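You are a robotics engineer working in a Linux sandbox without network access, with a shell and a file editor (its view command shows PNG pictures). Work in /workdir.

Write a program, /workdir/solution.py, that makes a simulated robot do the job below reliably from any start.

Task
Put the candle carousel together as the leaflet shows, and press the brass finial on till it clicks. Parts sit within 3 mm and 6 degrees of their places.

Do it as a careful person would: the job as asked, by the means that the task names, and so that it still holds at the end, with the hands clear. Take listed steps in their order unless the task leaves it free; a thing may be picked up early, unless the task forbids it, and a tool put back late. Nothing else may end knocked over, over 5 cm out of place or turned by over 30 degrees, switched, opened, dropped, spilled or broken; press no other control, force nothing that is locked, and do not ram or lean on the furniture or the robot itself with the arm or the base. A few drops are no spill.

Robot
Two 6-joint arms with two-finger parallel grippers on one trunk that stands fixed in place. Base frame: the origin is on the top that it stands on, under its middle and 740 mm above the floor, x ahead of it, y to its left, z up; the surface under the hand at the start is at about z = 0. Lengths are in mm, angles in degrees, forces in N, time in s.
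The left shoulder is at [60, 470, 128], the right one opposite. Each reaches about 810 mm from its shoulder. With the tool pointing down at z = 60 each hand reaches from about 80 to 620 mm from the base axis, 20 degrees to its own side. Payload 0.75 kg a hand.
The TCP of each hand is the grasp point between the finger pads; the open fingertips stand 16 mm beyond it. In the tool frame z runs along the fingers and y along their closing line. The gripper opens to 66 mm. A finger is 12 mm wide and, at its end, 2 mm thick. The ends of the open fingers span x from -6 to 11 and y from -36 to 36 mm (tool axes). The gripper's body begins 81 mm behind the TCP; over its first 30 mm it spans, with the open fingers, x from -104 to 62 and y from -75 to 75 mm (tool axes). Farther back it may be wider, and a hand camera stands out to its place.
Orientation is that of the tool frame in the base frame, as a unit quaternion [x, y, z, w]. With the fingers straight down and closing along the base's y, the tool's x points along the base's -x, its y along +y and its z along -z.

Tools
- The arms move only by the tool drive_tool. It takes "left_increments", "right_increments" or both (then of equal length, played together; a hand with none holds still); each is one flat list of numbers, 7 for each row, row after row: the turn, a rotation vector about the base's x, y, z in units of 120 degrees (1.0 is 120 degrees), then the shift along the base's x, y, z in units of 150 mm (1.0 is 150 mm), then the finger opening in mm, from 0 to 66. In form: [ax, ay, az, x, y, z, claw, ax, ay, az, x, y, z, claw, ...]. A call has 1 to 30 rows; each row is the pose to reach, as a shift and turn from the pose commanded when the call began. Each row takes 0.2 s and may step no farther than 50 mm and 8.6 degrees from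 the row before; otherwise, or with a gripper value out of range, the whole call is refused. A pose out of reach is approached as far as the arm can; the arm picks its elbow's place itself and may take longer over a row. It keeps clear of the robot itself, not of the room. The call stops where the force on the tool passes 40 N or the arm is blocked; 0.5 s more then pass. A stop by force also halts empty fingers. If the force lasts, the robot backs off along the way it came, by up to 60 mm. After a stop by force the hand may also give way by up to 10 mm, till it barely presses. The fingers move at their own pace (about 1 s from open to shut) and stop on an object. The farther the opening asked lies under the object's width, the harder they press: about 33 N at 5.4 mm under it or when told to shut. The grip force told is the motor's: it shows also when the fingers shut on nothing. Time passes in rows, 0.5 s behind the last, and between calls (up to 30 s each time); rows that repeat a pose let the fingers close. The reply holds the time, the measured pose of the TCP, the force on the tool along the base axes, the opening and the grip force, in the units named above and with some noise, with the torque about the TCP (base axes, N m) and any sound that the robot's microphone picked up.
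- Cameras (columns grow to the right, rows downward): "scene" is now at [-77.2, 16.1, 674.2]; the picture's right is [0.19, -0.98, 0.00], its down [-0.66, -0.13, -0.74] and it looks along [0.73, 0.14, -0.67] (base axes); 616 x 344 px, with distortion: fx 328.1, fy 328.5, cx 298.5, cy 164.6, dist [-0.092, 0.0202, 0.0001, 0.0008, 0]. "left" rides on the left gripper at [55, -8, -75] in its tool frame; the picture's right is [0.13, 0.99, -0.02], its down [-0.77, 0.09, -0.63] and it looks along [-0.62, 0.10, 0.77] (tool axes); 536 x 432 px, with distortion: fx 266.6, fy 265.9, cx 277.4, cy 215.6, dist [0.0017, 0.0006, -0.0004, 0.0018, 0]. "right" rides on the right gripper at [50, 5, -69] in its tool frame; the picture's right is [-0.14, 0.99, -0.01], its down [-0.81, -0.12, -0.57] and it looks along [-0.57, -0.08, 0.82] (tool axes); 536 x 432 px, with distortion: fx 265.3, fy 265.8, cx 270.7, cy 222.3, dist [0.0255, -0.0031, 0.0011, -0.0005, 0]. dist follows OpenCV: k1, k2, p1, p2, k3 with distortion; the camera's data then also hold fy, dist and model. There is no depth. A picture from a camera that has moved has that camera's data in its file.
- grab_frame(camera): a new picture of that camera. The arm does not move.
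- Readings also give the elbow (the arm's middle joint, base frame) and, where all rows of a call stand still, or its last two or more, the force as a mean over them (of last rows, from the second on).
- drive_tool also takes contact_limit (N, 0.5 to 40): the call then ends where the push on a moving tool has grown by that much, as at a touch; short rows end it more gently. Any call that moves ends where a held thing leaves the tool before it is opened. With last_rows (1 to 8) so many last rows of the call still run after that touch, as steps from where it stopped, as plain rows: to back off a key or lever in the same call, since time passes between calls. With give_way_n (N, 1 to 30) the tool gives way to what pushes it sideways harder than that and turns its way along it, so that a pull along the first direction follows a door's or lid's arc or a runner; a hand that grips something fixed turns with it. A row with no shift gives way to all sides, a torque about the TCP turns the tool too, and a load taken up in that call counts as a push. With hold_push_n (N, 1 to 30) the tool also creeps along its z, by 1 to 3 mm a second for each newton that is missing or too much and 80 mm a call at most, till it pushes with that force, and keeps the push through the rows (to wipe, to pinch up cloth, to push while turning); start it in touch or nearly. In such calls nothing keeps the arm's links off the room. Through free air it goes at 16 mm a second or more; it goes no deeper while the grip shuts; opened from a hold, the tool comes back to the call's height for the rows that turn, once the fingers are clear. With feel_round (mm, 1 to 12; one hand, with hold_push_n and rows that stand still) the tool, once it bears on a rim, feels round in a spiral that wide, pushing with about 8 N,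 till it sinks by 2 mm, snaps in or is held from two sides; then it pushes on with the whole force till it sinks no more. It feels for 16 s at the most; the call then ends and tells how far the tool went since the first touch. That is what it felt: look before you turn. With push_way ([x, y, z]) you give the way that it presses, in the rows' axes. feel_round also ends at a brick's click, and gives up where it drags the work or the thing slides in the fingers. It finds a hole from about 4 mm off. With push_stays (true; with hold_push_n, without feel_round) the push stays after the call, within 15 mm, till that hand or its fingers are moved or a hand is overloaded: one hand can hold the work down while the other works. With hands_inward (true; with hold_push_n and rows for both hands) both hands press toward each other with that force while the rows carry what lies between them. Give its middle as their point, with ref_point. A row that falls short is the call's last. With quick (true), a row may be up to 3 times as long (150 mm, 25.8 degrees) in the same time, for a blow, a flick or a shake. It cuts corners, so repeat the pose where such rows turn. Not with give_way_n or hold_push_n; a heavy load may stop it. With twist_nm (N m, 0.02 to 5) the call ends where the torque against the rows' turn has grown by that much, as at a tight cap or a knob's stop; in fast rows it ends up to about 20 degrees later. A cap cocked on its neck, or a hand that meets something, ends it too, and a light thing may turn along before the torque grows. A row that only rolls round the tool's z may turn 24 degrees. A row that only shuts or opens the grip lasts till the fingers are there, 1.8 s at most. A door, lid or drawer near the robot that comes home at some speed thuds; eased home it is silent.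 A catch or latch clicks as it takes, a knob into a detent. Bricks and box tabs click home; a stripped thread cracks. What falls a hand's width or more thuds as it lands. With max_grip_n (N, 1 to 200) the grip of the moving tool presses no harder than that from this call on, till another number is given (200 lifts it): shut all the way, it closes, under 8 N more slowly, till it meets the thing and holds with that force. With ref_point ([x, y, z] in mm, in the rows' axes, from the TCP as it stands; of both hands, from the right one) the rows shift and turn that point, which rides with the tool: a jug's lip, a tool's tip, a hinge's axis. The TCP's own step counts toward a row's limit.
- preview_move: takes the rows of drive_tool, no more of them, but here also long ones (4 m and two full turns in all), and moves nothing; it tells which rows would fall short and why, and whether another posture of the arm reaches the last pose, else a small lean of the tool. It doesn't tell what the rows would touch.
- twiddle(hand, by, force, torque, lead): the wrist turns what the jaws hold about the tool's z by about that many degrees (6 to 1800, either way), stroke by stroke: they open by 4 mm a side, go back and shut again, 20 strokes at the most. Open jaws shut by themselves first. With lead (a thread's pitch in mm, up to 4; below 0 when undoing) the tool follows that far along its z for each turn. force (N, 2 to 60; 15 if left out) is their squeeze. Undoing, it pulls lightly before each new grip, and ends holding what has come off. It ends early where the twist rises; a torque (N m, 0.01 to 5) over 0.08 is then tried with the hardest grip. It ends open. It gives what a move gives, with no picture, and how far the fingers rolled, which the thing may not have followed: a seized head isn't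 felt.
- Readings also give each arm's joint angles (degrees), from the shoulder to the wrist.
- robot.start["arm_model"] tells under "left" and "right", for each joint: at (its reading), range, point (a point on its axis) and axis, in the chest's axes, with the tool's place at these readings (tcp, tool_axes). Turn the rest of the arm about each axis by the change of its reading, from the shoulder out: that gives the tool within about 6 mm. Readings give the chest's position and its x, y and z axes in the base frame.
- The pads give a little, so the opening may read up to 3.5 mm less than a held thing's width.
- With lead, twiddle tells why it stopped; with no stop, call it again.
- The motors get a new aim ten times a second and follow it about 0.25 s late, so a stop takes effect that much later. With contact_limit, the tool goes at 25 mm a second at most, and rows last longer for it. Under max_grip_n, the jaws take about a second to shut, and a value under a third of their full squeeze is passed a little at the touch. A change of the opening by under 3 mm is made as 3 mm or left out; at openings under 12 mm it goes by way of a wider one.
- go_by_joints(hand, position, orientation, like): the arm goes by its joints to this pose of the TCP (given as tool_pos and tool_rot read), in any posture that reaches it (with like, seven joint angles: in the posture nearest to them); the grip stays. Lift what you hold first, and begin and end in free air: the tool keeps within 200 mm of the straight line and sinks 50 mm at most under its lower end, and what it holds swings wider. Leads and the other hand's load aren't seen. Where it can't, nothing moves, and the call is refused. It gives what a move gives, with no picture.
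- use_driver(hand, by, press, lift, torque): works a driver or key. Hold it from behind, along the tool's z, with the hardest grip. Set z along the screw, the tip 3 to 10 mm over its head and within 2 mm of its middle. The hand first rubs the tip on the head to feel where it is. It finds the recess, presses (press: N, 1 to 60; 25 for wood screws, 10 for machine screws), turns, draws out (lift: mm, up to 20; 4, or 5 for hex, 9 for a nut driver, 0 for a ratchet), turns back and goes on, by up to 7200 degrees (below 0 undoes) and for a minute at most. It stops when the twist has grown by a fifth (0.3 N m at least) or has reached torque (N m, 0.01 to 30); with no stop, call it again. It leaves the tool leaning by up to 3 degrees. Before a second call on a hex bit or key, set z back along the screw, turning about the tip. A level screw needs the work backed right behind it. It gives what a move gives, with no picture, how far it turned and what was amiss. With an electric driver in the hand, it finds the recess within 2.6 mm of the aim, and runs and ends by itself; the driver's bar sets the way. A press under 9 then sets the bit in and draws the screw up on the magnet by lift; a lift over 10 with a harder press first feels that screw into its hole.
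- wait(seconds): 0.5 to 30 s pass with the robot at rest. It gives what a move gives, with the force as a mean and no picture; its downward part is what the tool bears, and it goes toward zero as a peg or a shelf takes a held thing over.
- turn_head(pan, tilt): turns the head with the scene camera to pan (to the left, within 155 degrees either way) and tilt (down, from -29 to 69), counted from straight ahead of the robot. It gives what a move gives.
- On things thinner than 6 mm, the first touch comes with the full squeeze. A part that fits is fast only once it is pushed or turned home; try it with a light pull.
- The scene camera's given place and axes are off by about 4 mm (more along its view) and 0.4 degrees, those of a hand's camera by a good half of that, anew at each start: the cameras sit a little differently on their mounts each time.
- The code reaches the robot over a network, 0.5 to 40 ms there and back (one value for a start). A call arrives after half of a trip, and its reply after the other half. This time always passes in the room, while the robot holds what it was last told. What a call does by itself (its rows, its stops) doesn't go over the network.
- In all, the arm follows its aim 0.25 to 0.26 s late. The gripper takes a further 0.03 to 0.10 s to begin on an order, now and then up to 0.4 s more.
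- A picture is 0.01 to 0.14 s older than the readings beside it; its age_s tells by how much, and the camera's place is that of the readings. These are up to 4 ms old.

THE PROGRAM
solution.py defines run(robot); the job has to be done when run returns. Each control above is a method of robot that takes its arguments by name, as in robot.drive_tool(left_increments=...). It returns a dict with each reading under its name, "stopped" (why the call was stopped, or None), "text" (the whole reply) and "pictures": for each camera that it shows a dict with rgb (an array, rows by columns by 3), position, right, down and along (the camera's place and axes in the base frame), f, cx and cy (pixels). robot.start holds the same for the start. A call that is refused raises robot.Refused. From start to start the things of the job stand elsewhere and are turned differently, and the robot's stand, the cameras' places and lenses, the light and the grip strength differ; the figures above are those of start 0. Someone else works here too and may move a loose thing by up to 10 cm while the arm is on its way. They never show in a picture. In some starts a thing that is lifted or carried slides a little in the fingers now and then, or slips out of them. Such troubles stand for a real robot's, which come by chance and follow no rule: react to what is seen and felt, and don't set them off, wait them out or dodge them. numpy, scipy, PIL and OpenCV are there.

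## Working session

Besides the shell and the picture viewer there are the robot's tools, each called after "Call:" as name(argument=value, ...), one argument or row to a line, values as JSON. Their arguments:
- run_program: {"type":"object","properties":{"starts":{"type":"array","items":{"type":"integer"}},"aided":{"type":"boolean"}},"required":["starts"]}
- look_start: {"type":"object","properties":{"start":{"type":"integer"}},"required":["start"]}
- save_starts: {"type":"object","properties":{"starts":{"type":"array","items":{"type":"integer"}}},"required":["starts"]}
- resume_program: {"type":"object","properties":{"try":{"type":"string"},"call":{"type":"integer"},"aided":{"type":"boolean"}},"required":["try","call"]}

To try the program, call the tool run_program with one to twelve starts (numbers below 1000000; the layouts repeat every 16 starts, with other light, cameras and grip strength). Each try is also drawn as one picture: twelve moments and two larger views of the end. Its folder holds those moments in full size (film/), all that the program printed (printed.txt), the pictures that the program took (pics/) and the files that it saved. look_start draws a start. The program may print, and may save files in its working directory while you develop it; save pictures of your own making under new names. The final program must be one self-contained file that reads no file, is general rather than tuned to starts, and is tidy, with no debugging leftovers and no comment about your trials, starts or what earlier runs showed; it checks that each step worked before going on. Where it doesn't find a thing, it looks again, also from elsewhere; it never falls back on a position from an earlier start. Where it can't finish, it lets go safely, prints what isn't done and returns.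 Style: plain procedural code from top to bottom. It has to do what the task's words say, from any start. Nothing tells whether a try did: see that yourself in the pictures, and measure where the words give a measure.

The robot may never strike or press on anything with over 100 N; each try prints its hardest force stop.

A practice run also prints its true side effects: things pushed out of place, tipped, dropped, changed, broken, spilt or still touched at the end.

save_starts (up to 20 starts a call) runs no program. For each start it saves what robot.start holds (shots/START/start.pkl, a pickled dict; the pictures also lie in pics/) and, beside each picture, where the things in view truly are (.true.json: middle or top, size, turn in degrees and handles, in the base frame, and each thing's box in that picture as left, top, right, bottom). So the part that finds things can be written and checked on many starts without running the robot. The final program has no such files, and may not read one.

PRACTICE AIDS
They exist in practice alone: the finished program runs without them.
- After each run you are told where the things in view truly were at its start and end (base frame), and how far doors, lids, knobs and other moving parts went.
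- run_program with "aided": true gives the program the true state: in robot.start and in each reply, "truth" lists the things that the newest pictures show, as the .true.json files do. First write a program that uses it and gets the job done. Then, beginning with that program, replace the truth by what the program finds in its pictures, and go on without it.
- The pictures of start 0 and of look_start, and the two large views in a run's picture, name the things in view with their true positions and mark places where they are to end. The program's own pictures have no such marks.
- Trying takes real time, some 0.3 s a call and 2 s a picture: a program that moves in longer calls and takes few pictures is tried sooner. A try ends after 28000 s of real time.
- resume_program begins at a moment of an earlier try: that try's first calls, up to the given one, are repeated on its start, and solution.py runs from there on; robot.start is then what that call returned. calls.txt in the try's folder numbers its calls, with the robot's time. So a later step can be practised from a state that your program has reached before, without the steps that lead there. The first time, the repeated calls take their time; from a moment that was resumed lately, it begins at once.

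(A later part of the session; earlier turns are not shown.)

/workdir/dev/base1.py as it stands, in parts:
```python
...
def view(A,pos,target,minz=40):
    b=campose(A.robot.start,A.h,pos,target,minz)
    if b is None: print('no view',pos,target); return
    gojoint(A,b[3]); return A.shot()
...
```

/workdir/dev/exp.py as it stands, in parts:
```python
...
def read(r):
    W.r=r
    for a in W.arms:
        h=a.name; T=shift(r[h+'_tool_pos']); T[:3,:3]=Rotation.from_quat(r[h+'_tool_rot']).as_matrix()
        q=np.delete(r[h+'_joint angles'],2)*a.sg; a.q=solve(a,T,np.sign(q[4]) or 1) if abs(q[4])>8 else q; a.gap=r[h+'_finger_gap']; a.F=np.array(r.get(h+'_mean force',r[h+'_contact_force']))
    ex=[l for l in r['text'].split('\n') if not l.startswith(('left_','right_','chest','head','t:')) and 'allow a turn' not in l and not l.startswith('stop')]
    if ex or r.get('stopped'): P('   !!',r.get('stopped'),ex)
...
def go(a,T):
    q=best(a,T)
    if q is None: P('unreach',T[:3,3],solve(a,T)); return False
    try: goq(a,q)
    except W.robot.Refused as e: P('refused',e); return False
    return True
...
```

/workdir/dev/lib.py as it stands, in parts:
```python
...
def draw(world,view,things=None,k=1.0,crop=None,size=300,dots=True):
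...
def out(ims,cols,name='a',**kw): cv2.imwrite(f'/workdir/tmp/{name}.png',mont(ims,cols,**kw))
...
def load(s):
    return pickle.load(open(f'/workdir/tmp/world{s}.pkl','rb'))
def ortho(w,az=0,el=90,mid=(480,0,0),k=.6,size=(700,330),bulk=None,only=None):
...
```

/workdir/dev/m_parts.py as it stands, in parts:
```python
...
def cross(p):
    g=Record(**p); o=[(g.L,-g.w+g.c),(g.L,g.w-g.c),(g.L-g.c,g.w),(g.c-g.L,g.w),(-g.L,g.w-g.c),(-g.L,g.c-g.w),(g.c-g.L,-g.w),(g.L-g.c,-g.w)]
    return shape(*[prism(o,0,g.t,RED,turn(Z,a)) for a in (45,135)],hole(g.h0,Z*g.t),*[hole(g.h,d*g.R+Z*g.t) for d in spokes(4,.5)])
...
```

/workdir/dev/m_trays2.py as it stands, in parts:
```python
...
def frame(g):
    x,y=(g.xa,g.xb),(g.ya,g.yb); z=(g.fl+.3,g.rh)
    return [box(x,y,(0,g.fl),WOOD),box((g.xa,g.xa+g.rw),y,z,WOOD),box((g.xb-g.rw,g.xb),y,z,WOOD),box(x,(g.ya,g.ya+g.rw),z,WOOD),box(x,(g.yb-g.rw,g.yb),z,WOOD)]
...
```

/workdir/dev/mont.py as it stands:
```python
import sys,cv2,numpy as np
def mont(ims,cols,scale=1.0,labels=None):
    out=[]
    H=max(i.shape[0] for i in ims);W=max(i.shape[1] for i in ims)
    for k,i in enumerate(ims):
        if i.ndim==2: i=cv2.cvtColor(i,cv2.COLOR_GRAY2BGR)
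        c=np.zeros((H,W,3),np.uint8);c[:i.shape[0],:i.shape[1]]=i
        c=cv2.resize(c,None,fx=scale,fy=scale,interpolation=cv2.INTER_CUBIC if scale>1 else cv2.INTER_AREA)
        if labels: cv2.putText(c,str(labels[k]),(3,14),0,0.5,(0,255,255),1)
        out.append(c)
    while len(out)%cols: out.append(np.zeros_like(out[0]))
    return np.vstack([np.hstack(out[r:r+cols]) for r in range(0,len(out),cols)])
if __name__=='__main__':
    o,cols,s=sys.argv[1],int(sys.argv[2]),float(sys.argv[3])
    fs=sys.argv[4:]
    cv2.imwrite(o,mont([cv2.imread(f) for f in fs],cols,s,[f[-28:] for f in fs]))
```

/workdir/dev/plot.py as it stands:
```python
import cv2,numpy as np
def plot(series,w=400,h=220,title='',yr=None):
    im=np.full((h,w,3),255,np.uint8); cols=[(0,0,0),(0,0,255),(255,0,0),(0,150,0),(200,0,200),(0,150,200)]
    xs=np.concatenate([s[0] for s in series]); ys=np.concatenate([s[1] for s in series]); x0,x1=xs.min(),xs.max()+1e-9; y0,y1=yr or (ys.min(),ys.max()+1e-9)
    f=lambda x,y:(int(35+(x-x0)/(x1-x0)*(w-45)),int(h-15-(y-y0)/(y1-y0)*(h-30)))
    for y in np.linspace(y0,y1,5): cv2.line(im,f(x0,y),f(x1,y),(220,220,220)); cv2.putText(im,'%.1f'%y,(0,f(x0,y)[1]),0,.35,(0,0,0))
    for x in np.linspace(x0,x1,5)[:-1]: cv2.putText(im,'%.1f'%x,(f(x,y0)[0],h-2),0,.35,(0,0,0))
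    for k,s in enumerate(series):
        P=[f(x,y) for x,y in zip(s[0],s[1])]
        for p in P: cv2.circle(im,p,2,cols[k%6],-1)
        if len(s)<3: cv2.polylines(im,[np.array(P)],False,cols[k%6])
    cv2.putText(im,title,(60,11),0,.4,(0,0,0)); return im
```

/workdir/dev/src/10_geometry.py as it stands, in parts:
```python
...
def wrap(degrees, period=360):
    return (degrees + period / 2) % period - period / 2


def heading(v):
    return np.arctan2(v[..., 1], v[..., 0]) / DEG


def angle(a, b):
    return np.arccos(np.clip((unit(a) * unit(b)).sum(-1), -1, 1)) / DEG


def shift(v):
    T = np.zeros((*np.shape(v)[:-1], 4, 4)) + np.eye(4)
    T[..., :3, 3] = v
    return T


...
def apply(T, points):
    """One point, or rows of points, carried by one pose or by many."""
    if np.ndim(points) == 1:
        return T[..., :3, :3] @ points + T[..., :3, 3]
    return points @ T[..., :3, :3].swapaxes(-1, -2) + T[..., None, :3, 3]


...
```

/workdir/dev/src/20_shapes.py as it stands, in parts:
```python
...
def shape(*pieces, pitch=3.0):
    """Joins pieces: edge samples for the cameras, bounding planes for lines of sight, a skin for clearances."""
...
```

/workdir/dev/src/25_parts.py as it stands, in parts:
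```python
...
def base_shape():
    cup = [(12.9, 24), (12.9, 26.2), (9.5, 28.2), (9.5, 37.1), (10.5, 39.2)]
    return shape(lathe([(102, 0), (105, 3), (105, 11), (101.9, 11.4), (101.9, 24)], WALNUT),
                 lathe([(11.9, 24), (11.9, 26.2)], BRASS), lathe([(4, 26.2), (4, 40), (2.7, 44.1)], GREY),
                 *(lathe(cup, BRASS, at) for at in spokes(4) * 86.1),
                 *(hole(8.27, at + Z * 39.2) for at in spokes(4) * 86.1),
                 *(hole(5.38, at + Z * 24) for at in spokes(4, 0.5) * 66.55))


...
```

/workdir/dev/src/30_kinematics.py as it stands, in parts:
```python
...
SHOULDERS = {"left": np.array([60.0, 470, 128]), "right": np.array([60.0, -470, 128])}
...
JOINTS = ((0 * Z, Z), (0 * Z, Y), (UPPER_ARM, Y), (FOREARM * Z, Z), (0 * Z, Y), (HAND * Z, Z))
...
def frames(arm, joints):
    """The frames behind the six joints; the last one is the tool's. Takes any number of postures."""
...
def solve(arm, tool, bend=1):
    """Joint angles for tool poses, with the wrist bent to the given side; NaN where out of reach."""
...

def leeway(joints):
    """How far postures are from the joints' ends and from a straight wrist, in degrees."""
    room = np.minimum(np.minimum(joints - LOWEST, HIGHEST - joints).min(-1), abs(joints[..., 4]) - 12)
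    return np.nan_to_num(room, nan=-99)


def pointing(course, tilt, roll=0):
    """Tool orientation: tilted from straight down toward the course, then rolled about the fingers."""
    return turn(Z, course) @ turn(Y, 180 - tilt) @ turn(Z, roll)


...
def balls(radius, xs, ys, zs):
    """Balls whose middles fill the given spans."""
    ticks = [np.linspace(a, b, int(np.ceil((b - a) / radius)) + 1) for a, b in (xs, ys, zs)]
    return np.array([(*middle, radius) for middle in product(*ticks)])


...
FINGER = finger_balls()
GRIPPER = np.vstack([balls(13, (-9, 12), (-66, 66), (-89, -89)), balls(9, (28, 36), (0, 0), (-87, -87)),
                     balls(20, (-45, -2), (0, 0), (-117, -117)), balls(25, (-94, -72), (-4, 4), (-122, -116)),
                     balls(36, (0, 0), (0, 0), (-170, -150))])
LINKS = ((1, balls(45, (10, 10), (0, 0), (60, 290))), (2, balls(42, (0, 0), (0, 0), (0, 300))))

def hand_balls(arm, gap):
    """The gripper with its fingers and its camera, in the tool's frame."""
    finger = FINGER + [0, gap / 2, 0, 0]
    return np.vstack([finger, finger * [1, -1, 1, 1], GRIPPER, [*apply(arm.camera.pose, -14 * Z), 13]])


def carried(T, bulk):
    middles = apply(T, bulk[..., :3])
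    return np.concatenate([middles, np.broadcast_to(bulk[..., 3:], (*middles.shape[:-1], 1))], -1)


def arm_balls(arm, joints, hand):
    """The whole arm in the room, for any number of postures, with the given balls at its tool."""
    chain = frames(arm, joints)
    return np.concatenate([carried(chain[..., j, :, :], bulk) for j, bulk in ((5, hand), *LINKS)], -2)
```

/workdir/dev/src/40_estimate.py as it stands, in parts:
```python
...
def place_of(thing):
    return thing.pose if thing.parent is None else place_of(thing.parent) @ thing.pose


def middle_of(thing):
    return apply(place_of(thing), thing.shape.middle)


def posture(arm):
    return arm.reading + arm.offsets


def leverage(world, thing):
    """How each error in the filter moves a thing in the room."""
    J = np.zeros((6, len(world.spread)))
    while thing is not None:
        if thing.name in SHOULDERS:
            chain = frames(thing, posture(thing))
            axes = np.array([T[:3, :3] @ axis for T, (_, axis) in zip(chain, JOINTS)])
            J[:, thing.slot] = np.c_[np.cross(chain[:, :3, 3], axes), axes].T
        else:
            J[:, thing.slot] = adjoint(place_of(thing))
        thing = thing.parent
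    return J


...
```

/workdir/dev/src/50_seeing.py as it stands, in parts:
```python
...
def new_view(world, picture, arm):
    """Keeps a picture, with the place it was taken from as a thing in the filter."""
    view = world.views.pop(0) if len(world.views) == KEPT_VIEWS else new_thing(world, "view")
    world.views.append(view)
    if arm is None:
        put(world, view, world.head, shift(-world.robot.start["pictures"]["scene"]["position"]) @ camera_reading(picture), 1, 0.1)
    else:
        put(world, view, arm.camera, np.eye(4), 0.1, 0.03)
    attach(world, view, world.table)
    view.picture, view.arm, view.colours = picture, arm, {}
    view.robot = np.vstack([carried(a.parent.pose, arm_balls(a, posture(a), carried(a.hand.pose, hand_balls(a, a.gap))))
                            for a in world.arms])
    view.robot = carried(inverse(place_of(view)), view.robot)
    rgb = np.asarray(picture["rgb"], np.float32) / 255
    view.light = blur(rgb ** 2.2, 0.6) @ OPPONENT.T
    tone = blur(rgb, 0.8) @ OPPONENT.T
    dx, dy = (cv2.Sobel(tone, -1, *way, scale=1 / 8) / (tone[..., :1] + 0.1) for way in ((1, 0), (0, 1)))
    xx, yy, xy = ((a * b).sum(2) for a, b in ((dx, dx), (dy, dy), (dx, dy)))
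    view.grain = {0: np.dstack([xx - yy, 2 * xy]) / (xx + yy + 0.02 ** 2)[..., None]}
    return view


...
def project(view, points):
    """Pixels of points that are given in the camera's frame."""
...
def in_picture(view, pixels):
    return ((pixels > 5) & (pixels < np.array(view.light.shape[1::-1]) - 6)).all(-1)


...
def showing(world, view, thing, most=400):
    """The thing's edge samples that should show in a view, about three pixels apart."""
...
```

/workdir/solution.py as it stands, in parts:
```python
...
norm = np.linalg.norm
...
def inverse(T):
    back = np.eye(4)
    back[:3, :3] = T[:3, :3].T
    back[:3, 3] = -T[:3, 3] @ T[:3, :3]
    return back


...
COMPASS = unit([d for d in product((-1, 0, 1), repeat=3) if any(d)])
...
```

View /workdir/tmp/a.png

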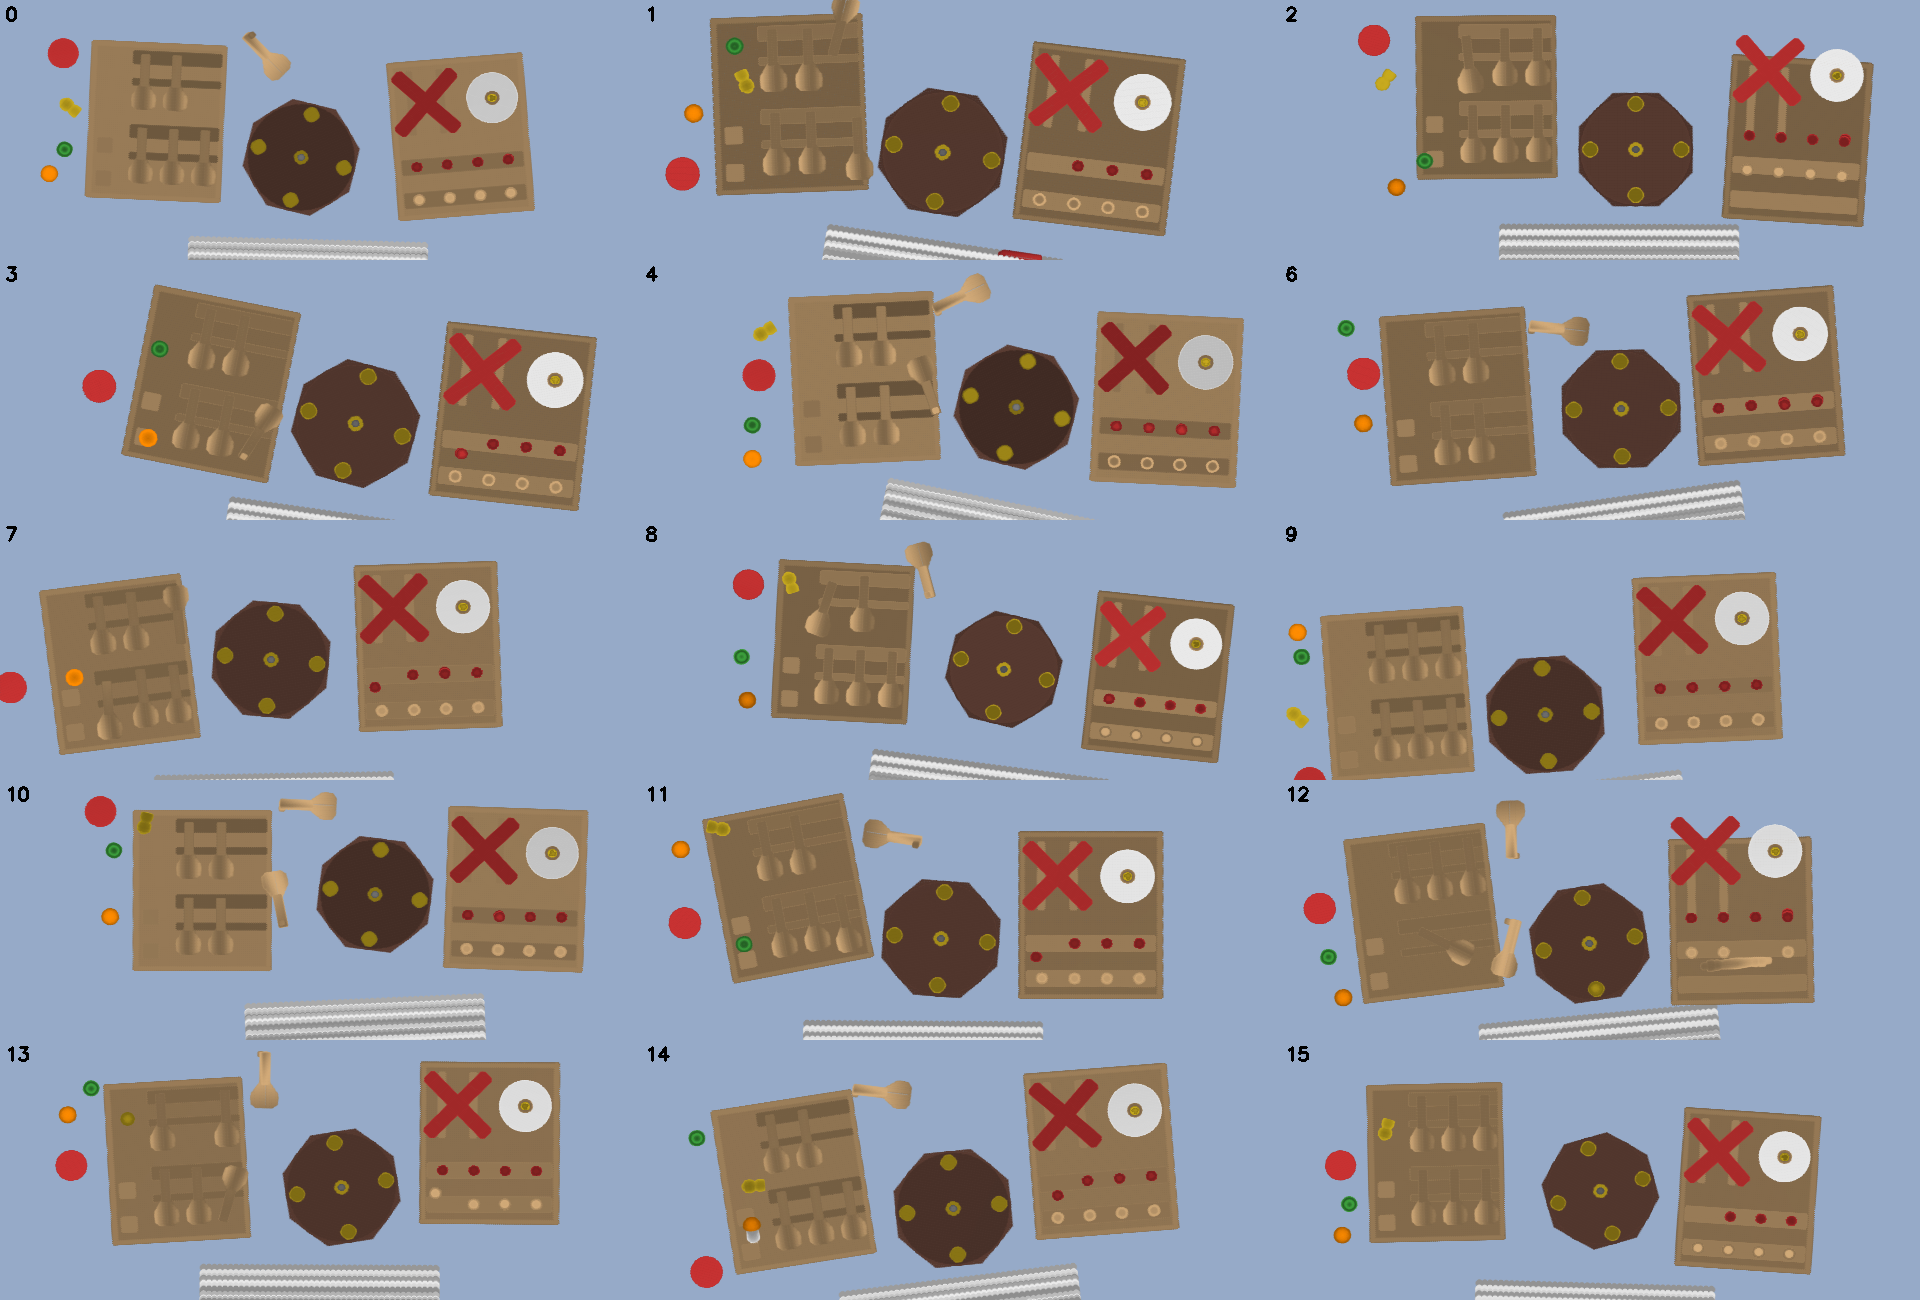

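```bash
cd /workdir; sed -i 's/(101.9, 11.4)/(101.9, 11.2)/' dev/src/25_parts.py; cat > tmp/t.py <<'EOF'
import sys; sys.path.insert(0,'dev')
from lib import *
ims=[];lab=[]
for s in range(16):
    w=load(s); o=f'{s}: base {middle_of(w.bodies[0])[:2].round()} dL {norm(middle_of(w.bodies[0])[:2]-SHOULDERS["left"][:2]):.0f} dR {norm(middle_of(w.bodies[0])[:2]-SHOULDERS["right"][:2]):.0f}'
    for p in w.parts:
        if not p.known: continue
        T=inverse(place_of(w.table))@place_of(p); y,pi,r=Rotation.from_matrix(T[:3,:3]).as_euler('ZYX',degrees=True)
        if p.name=='vane' and (abs(r)>8 or abs(pi)>6 or abs(wrap(y-180))>25):
            o+=f' | V {T[:3,3].round()} y{y:.0f} p{pi:.0f} r{r:.0f}'
            if abs(r+15)>30 and s!=5:
                for v in sorted(w.views,key=lambda v:-len(showing(w,v,p)))[:2]: ims.append(draw(w,v,[p],crop=(middle_of(p),75),size=260)); lab.append(f'{s} r{r:.0f}')
        if p.name in('finial','tree','toadstool') and T[2,2]<.97: o+=f' | {p.name} {T[:3,3].round()} az{heading(T[:3,2]):.0f} t{angle(T[:3,2],Z):.0f}'
    print(o)
out(ims,6,labels=lab)
EOF
python3 tmp/t.py
```

```text
0: base [451.  35.] dL 585 dR 639 | V [671. 129.  22.] y-136 p10 r149 | finial [533. 443.   9.] az52 t87
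1: base [460.  32.] dL 593 dR 642 | V [643. 231.  27.] y-15 p-0 r0 | finial [606. 400.  17.] az-156 t86
2: base [465. -64.] dL 671 dR 574 | finial [605. 381.   9.] az142 t87
3: base [440. -64.] dL 655 dR 556 | V [381. 139.  35.] y-32 p-5 r-178
4: base [ 470. -102.] dL 703 dR 551 | V [464.  45.  37.] y19 p-0 r-179 | V [648.  42.  14.] y-65 p10 r-30 | finial [616. 342.   9.] az123 t86
5: base [423. -91.] dL 668 dR 525 | finial [392. 344.  11.] az102 t89
6: base [467. -38.] dL 650 dR 594 | V [614. 123.  13.] y-97 p10 r-29
7: base [483.  90.] dL 569 dR 702 | V [519. 254.  26.] y6 p-0 r1
8: base [466. -79.] dL 682 dR 564 | V [602.  57.  12.] y15 p-0 r165 | finial [608. 304.  16.] az18 t88
9: base [383. 100.] dL 491 dR 655 | finial [367. 539.  10.] az47 t87
10: base [529. -99.] dL 738 dR 598 | V [691.  68.  13.] y-93 p10 r-30 | V [477.  69.  25.] y11 p6 r175 | finial [675. 315.  21.] az166 t95
11: base [449.  35.] dL 583 dR 638 | V [624.  79.  23.] y81 p10 r151 | finial [653. 457.  20.] az-102 t94
12: base [440.  20.] dL 589 dR 620 | V [478. 159.   9.] y166 p-0 r-58 | V [601. 159.  13.] y1 p9 r-30 | V [460. 323.  25.] y-117 p-0 r2
13: base [469. -38.] dL 653 dR 595 | V [710. 103.  13.] y179 p10 r-30 | V [414. 176.  21.] y-15 p-5 r3
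14: base [431.  13.] dL 588 dR 609 | toadstool [369. 375.  11.] az7 t57 | V [645. 189.  13.] y-97 p9 r-30 | finial [474. 359.  16.] az95 t86
15: base [463.   0.] dL 619 dR 619 | finial [590. 385.  16.] az163 t86
```

View /workdir/tmp/a.png

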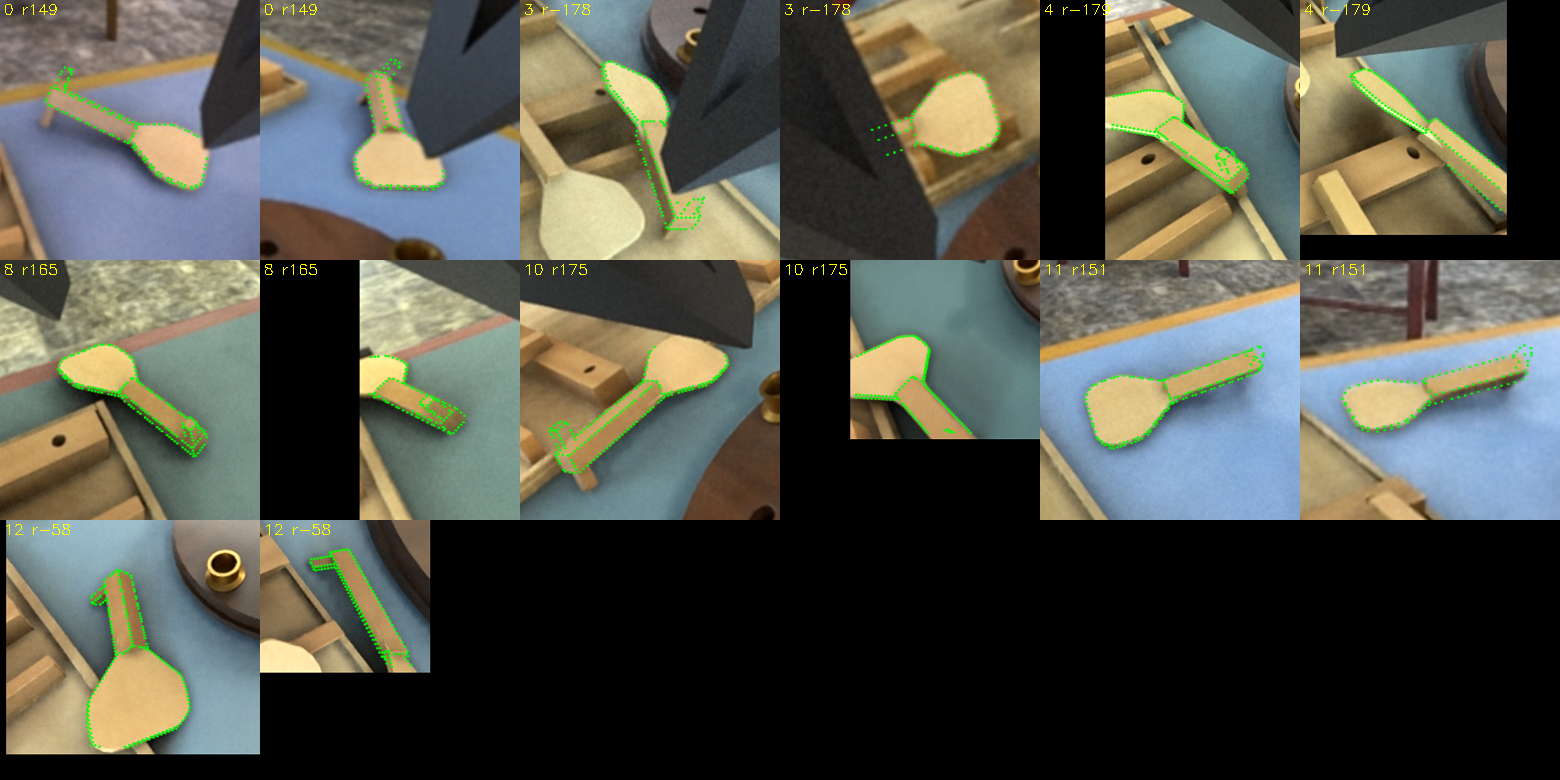

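```bash
cd /workdir
cat > tmp/lag.py <<'EOF'
import sys; sys.path.insert(0,'dev')
from lib import *
from plot import plot
D=[]
for r in ('011','012','013','014','015'):
    L=pickle.load(open(f'runs/{r}_start0/log.pkl','rb')); n=0
    for e in L:
        if e[0] in('go','play') and isinstance(e[4],dict) and 'aim' in e[4] and not e[3].get('stopped'):
            a=Record(name=e[1]); q=e[4]['q']; ch=frames(a,q); ax=np.array([T[:3,:3]@x for T,(_,x) in zip(ch,JOINTS)]); p=ch[-1,:3,3]
            F=np.array(e[3].get(e[1]+'_mean force',e[3][e[1]+'_contact_force'])); M=np.array(e[3][e[1]+'_ft_torque'])
            tau=np.cross(ax,p-ch[:,:3,3])@F/1000+ax@M
            lev=[np.cross(ax,c-ch[:,:3,3])@-Z/1000*(np.arange(6)<=j) for j,c in ((1,apply(ch[1],np.array([20,0,200.]))),(2,apply(ch[2],Z*150)),(5,apply(ch[5],Z*-110)),(5,apply(ch[5],np.array([-80,0,-120.]))))]
            D.append(dict(r=r,k=e[0],h=e[1],q=q,dq=q-e[4]['q0'],lag=q-e[4]['aim'],tau=tau,lev=np.array(lev),F=F)); n+=1
    print(r,len(L),n)
pickle.dump(D,open('tmp/lag.pkl','wb'))
D=[d for d in D if np.isfinite(d['lag']).all() and np.isfinite(d['dq']).all()]
A={k:np.array([d[k] for d in D]) for k in D[0]}; g=np.einsum('nkj,k->nj',A['lev'],[.8,.75,.75,.1])*9.81
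ims=[]
for j in range(6):
    ok=abs(A['lag'][:,j])<(1,4,2.5,1.2,1.2,1)[j]
    ims.append(plot([((g[:,j] if j else A['q'][:,0])[m],A['lag'][m,j],0) for h in('left','right') for m in (ok&(A['h']==h)&(A['dq'][:,j]>.5),ok&(A['h']==h)&(A['dq'][:,j]<-.5))],title=f'lag vs g {j}',w=500,h=250))
for j in range(6):
    ok=abs(A['lag']).max(1)<12
    ims.append(plot([(A['lag'][m,j],A['tau'][m,j],0) for h in('left','right') for m in (ok&(A['h']==h)&(A['k']=='go'),ok&(A['h']==h)&(A['k']!='go'))],title=f'tau vs lag {j}',w=500,h=250))
out(ims,3)
EOF
python3 tmp/lag.py
```

```text
Traceback (most recent call last):
  File "/workdir/tmp/lag.py", line 6, in <module>
    L=pickle.load(open(f'runs/{r}_start0/log.pkl','rb')); n=0
                  ~~~~^^^^^^^^^^^^^^^^^^^^^^^^^^^^^^^^^
FileNotFoundError: [Errno 2] No such file or directory: 'runs/011_start0/log.pkl'
```

View /workdir/tmp/a.png

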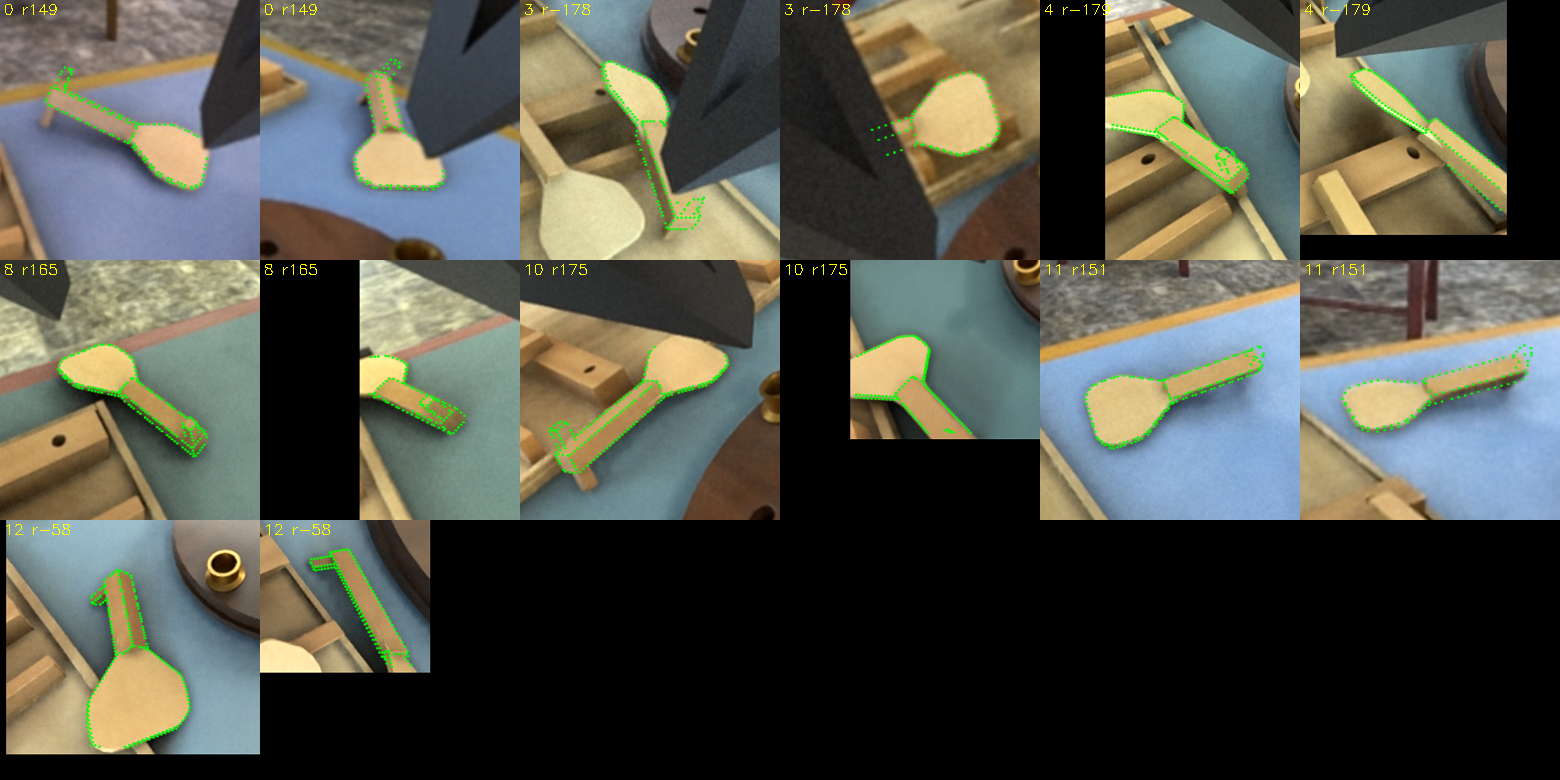

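```bash
cd /workdir; for r in runs/01*; do echo $r $(ls $r); done; sed -i "s/for r in ('011','012','013','014','015'):/for r in [r for r in ('012','013','014','015') if os.path.exists(f'runs\/{r}_start0\/log.pkl')]:/" tmp/lag.py; python3 tmp/lag.py
```

```text
runs/010_start0 calls.txt film film.png log.pkl pics printed.txt solution.py
runs/010_start14 calls.txt film film.png log.pkl pics printed.txt solution.py
runs/011_start0 calls.txt film film.png pics printed.txt solution.py
runs/012_start0 calls.txt film film.png log.pkl pics printed.txt solution.py
runs/013_start0 calls.txt film film.png log.pkl log.txt pics printed.txt solution.py
runs/014_start0 calls.txt film film.png log.txt out.pkl pics printed.txt solution.py
runs/015_start0 calls.txt film film.png log.pkl log.txt pics printed.txt solution.py
012 57 0
013 122 93
015 133 104
```

View /workdir/tmp/a.png

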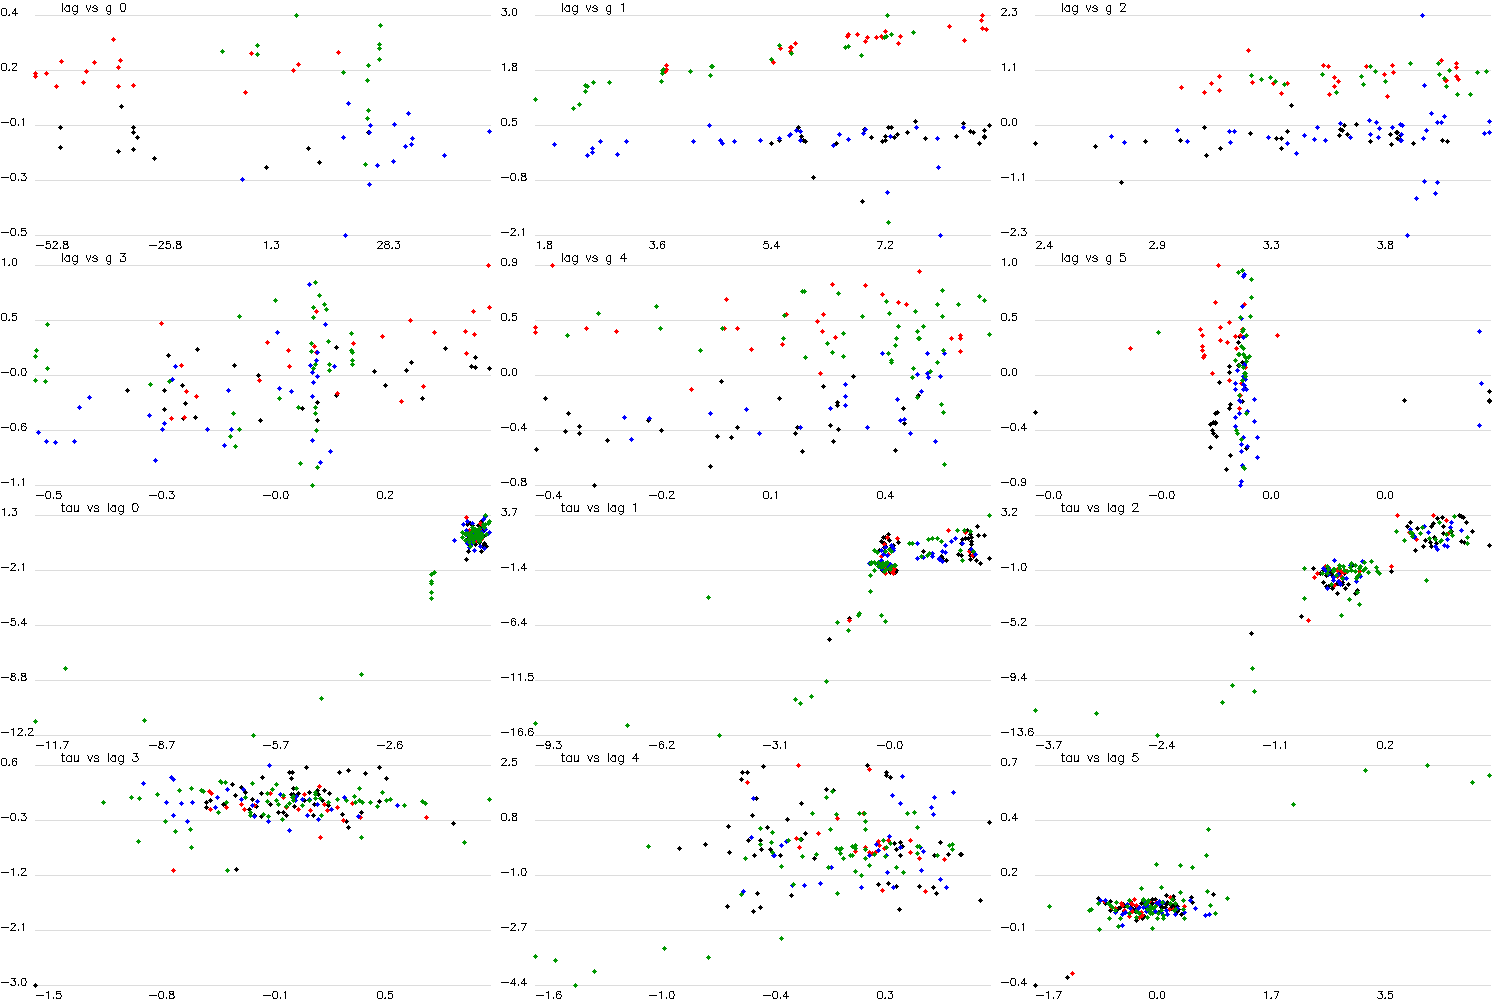

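```bash
cd /workdir; sed -n '/^def run/,$p' runs/014_start0/solution.py; head -c 2500 runs/014_start0/log.txt
```

```text
def run(robot):
    L,R=setup(robot); a=L; OUT=[]
    go(R,shift([400,-330,280])@pointing(0,25))
    q0=best(a,shift([600,330,330])@pointing(-10,45))
    def series(name,d,rows,n,**kw):
        goq(a,q0-4); goq(a,q0); play(a,a.aim+np.linspace(0,1,6)[1:,None]*np.ones(6)); S=[]
        for i in range(n):
            play(a,a.aim+np.array(rows)[:,None]*d*np.ones(6),**kw); S.append((a.aim.copy(),a.q.copy(),W.r['t']))
        OUT.append((name,S))
    series('.01',.01,[1],30); series('.025',.025,[1],24); series('.3x1',.3,[1],16); series('.3x1+4',.3,[1]*5,16)
    series('.3x6',.3,np.linspace(0,1,7)[1:],16); series('.2x28',.2,np.linspace(0,1,29)[1:],12)
    series('.3cl',.3,[1],16,contact_limit=30); series('.3q',.3,[1],16,quick=True); series('.3gw',.3,[1],16,give_way_n=25)
    series('1x1',1,[1,1],8)
    pickle.dump(OUT,open('out.pkl','wb'))
```

```bash
cd /workdir; cat > tmp/t.py <<'EOF'
import sys; sys.path.insert(0,'dev')
from lib import *
from plot import plot
O=pickle.load(open('runs/014_start0/out.pkl','rb')); ims=[]
for n,S in O:
    lag=np.array([q-a for a,q,t in S]); ims.append(plot([(np.arange(len(lag)),lag[:,j]) for j in range(6)],title=n,yr=(-1.2,.8),w=380))
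D=pickle.load(open('tmp/lag.pkl','rb'))
for h in('left','right'):
    E=[d for d in D if d['h']==h]; lag=np.nan_to_num(np.array([d['lag']+.3*np.sign(d['dq']) for d in E])); go=np.array([d['k']=='go' for d in E])
    ims.append(plot([(np.arange(len(lag)),lag[:,j]) for j in (3,4,5)]+[(np.nonzero(go)[0],go[go]*1.1,0)],yr=(-1.2,1.2),w=380))
out(ims,4)
EOF
python3 tmp/t.py; sed -n 1,12p runs/014_start0/calls.txt | cut -c1-250
```

```text
1 1.6 s go_by_joints
2 3.2 s go_by_joints
3 4.0 s go_by_joints
4 5.7 s drive_tool
5 6.5 s drive_tool
6 7.2 s drive_tool
7 7.9 s drive_tool
8 8.6 s drive_tool
9 9.3 s drive_tool
10 10.0 s drive_tool
11 10.7 s drive_tool
12 11.4 s drive_tool
```

View /workdir/tmp/a.png

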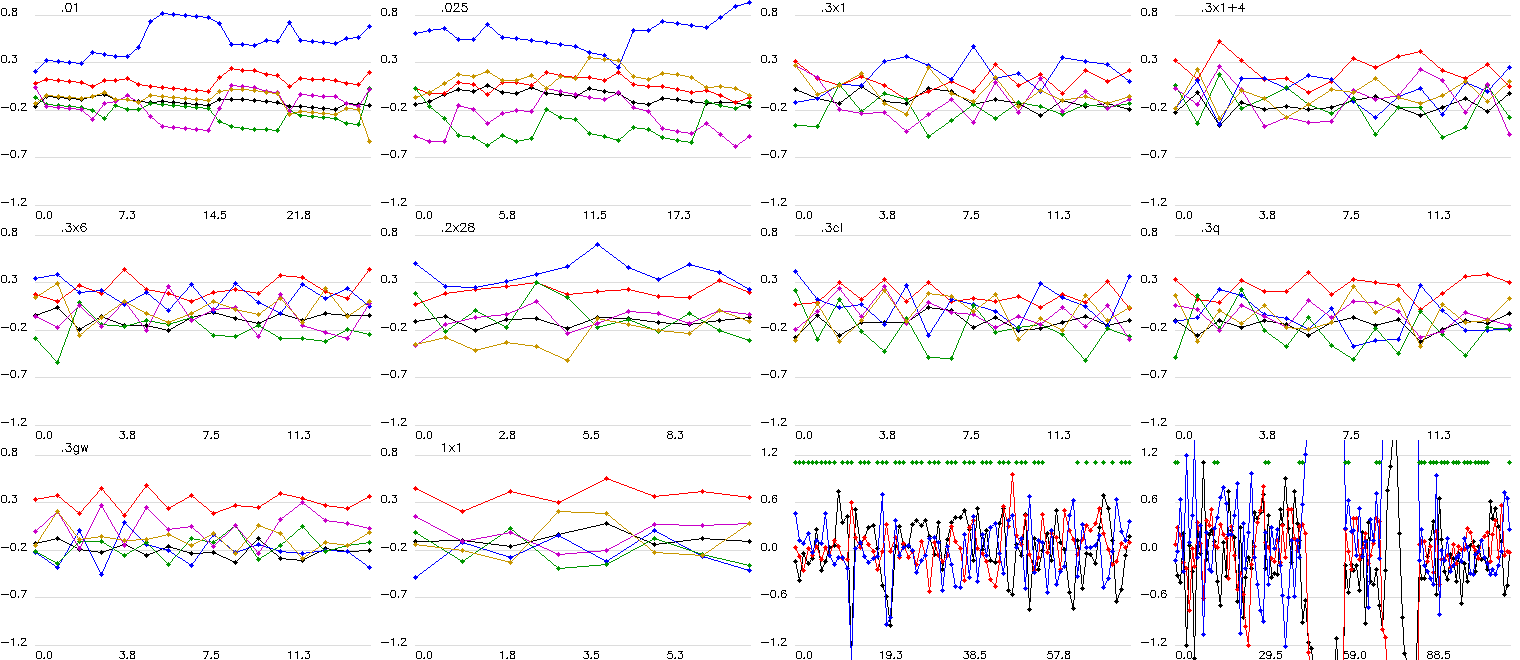

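```bash
cd /workdir
cat > tmp/t.py <<'EOF'
import sys; sys.path.insert(0,'dev')
from lib import *
w=load(0); ims=[]
L=[e for r in('013','015') for e in pickle.load(open(f'runs/{r}_start0/log.pkl','rb')) if e[2] is not None]
for e in L:
    c=e[2]; o='left' if e[1]=='right' else 'right'; a=w.arms[o=='right']; M=inverse(c['W'])@c['tools'][o]; v=Record(picture=c,light=c['rgb'])
    if norm(M[:3,3])<330 and in_picture(v,project(v,M[:3,3])) and M[2,3]>60:
        B=carried(M,hand_balls(a,e[3][o+'_finger_gap'])); m=np.zeros(c['rgb'].shape[:2],np.uint8)
        for b in B[B[:,2]>B[:,3]+10]:
            cv2.fillConvexPoly(m,cv2.convexHull((project(v,b[:3]+COMPASS*b[3])*16).astype(np.int32)),1,8,4)
        im=np.ascontiguousarray((255*(c['rgb'][...,::-1]/255)**.6).astype(np.uint8)); cv2.drawContours(im,cv2.findContours(m,cv2.RETR_LIST,cv2.CHAIN_APPROX_NONE)[0],-1,(0,255,0),1); ims.append(im[::-1,::-1])
print(len(ims)); out([ims[i] for i in np.linspace(0,len(ims)-1,6).astype(int)],3)
EOF
python3 tmp/t.py
```

```text
21
```

View /workdir/tmp/a.png

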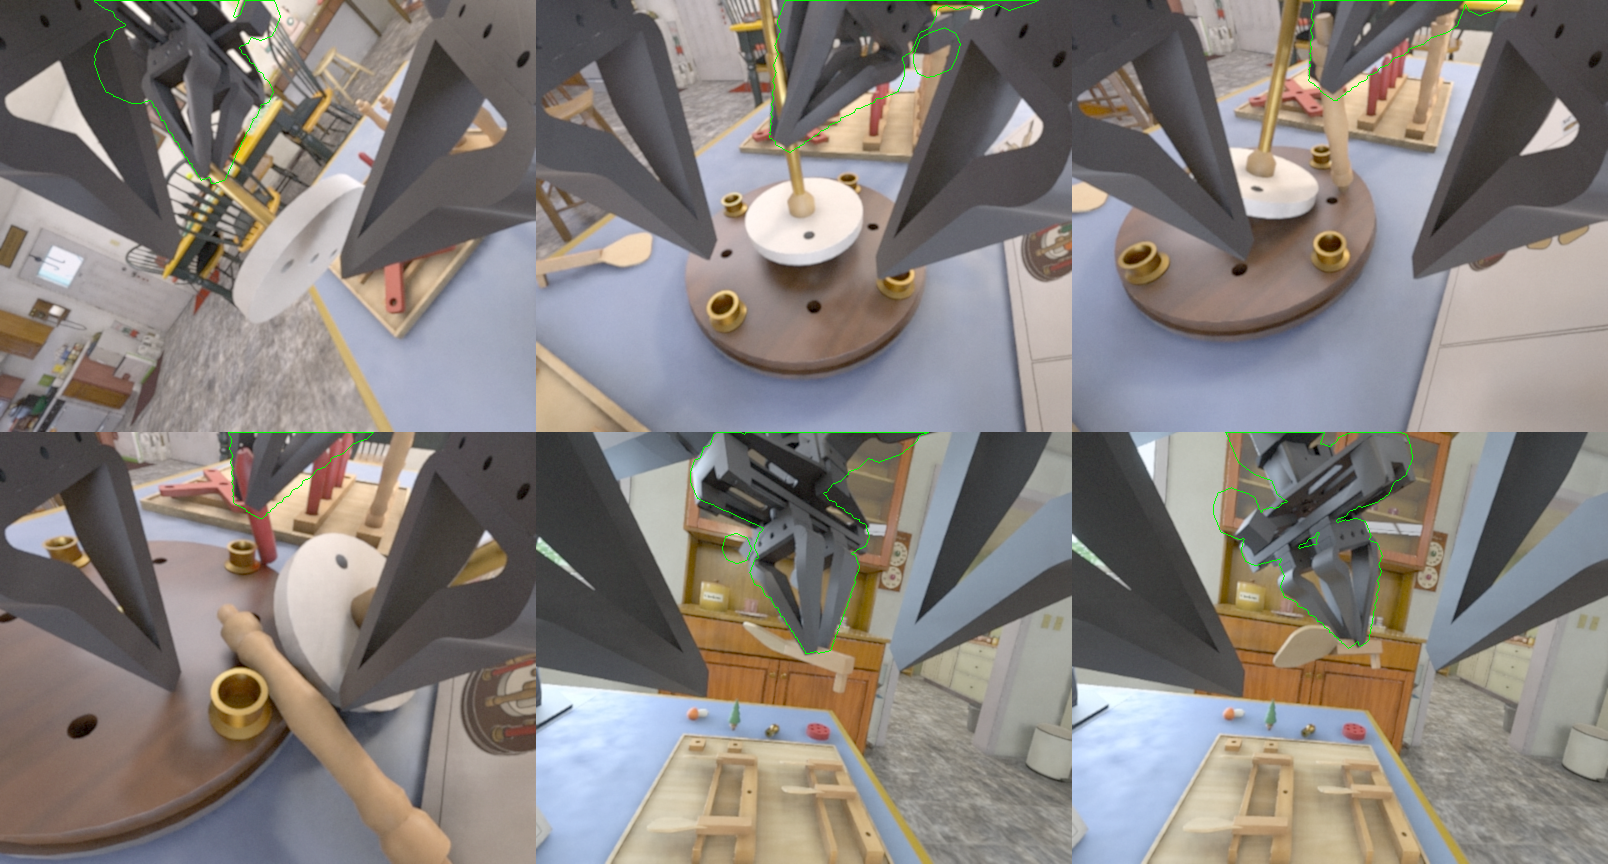

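```bash
cd /workdir; python3 - <<'EOF'
import re
p='dev/src/30_kinematics.py'; s=open(p).read()
s=s.replace("""GRIPPER = np.vstack([balls(13, (-9, 12), (-66, 66), (-89, -89)), balls(9, (28, 36), (0, 0), (-87, -87)),""","""GRIPPER = np.vstack([balls(13, (-9, 12), (-66, 66), (-89, -89)), balls(12.5, (30, 51), (0, 0), (-84, -84)),""")
s=s.replace('''def hand_balls(arm, gap):
    """The gripper with its fingers and its camera, in the tool's frame."""
    finger = FINGER + [0, gap / 2, 0, 0]
    return np.vstack([finger, finger * [1, -1, 1, 1], GRIPPER, [*apply(arm.camera.pose, -14 * Z), 13]])''','''def hand_balls(gap):
    """The gripper with its fingers and its cameras, in the tool's frame."""
    finger = FINGER + [0, gap / 2, 0, 0]
    return np.vstack([finger, finger * [1, -1, 1, 1], GRIPPER])''')
s=s.replace('''    chain = frames(arm, joints)
    return np.concatenate([carried''','''    chain = arm.parent.pose @ frames(arm, joints)
    return np.concatenate([carried''')
s=s.replace('''def leeway(joints):''','''def tool_at(arm, joints):
    """Where the tool truly is in the room at these postures."""
    return arm.parent.pose @ frames(arm, joints)[..., -1, :, :] @ arm.hand.pose


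def joints_for(arm, tools, bend):
    """The postures that truly bring the tool to these poses in the room."""
    return solve(arm, inverse(arm.parent.pose) @ tools @ inverse(arm.hand.pose), bend)


def levers(arm, joints, point):
    """How a point on the hand shifts and turns with each joint, per radian."""
    chain = frames(arm, joints)
    axes = np.einsum("...jab,jb->...ja", chain[..., :3, :3], [axis for _, axis in JOINTS])
    return np.concatenate([np.cross(axes, point[..., None, :] - chain[..., :3, 3]), axes], -1).swapaxes(-1, -2)


def leeway(joints):''')
open(p,'w').write(s)
p='dev/src/40_estimate.py'; s=open(p).read()
s=s.replace('''            chain = frames(thing, posture(thing))
            axes = np.array([T[:3, :3] @ axis for T, (_, axis) in zip(chain, JOINTS)])
            J[:, thing.slot] = np.c_[np.cross(chain[:, :3, 3], axes), axes].T
''','''            J[:, thing.slot] = levers(thing, posture(thing), 0 * Z)
''')
open(p,'w').write(s)
p='dev/src/50_seeing.py'; s=open(p).read()
s=s.replace('''    view.robot = np.vstack([carried(a.parent.pose, arm_balls(a, posture(a), carried(a.hand.pose, hand_balls(a, a.gap))))
                            for a in world.arms])
    view.robot = carried(inverse(place_of(view)), view.robot)
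''','''    view.robot = carried(inverse(place_of(view)), np.vstack([arm_balls(a, posture(a), hand_balls(a.gap)) for a in world.arms]))
''')
open(p,'w').write(s)
EOF
cat > tmp/t.py <<'EOF'
import sys; sys.path.insert(0,'dev')
from lib import *
w=load(0); print({k:len(v.skin) for k,v in w.shapes.items()},len(FINGER),len(GRIPPER),[len(l[1]) for l in LINKS])
t=time.time(); P=np.vstack([apply(place_of(b),b.shape.skin) for b in w.bodies]); tr=cKDTree(P,balanced_tree=False); print(len(P),time.time()-t)
a=w.arms[1]; T=shift(middle_of(w.bodies[0])+[0,0,80])@pointing(np.random.uniform(0,90,2000),np.random.uniform(30,60,2000)); Q=joints_for(a,T,1); Q=Q[leeway(Q)>0]
t=time.time(); B=arm_balls(a,Q,hand_balls(30)); print(B.shape,time.time()-t)
for ub,eps in ((25,0),(45,0),(80,0),(80,.1)):
    t=time.time(); tr.query(B[...,:3],distance_upper_bound=ub,eps=eps); print(ub,eps,time.time()-t)
EOF
python3 tmp/t.py
```

```text
{'base': 20475, 'pillar tray': 14061, 'vane tray': 14551, 'leaflet': 2930, 'spindle': 2811, 'toadstool': 737, 'tree': 662, 'pillar': 1023, 'candle': 336, 'cross': 2320, 'hub': 830, 'vane': 814, 'finial': 533, 'fingers': 130} 59 53 [7, 9]
70230 0.012401580810546875
(1898, 187, 4) 0.02138686180114746
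25 0 0.8935253620147705
45 0 2.4547386169433594
80 0 4.650160789489746
80 0.1 3.918015956878662
```

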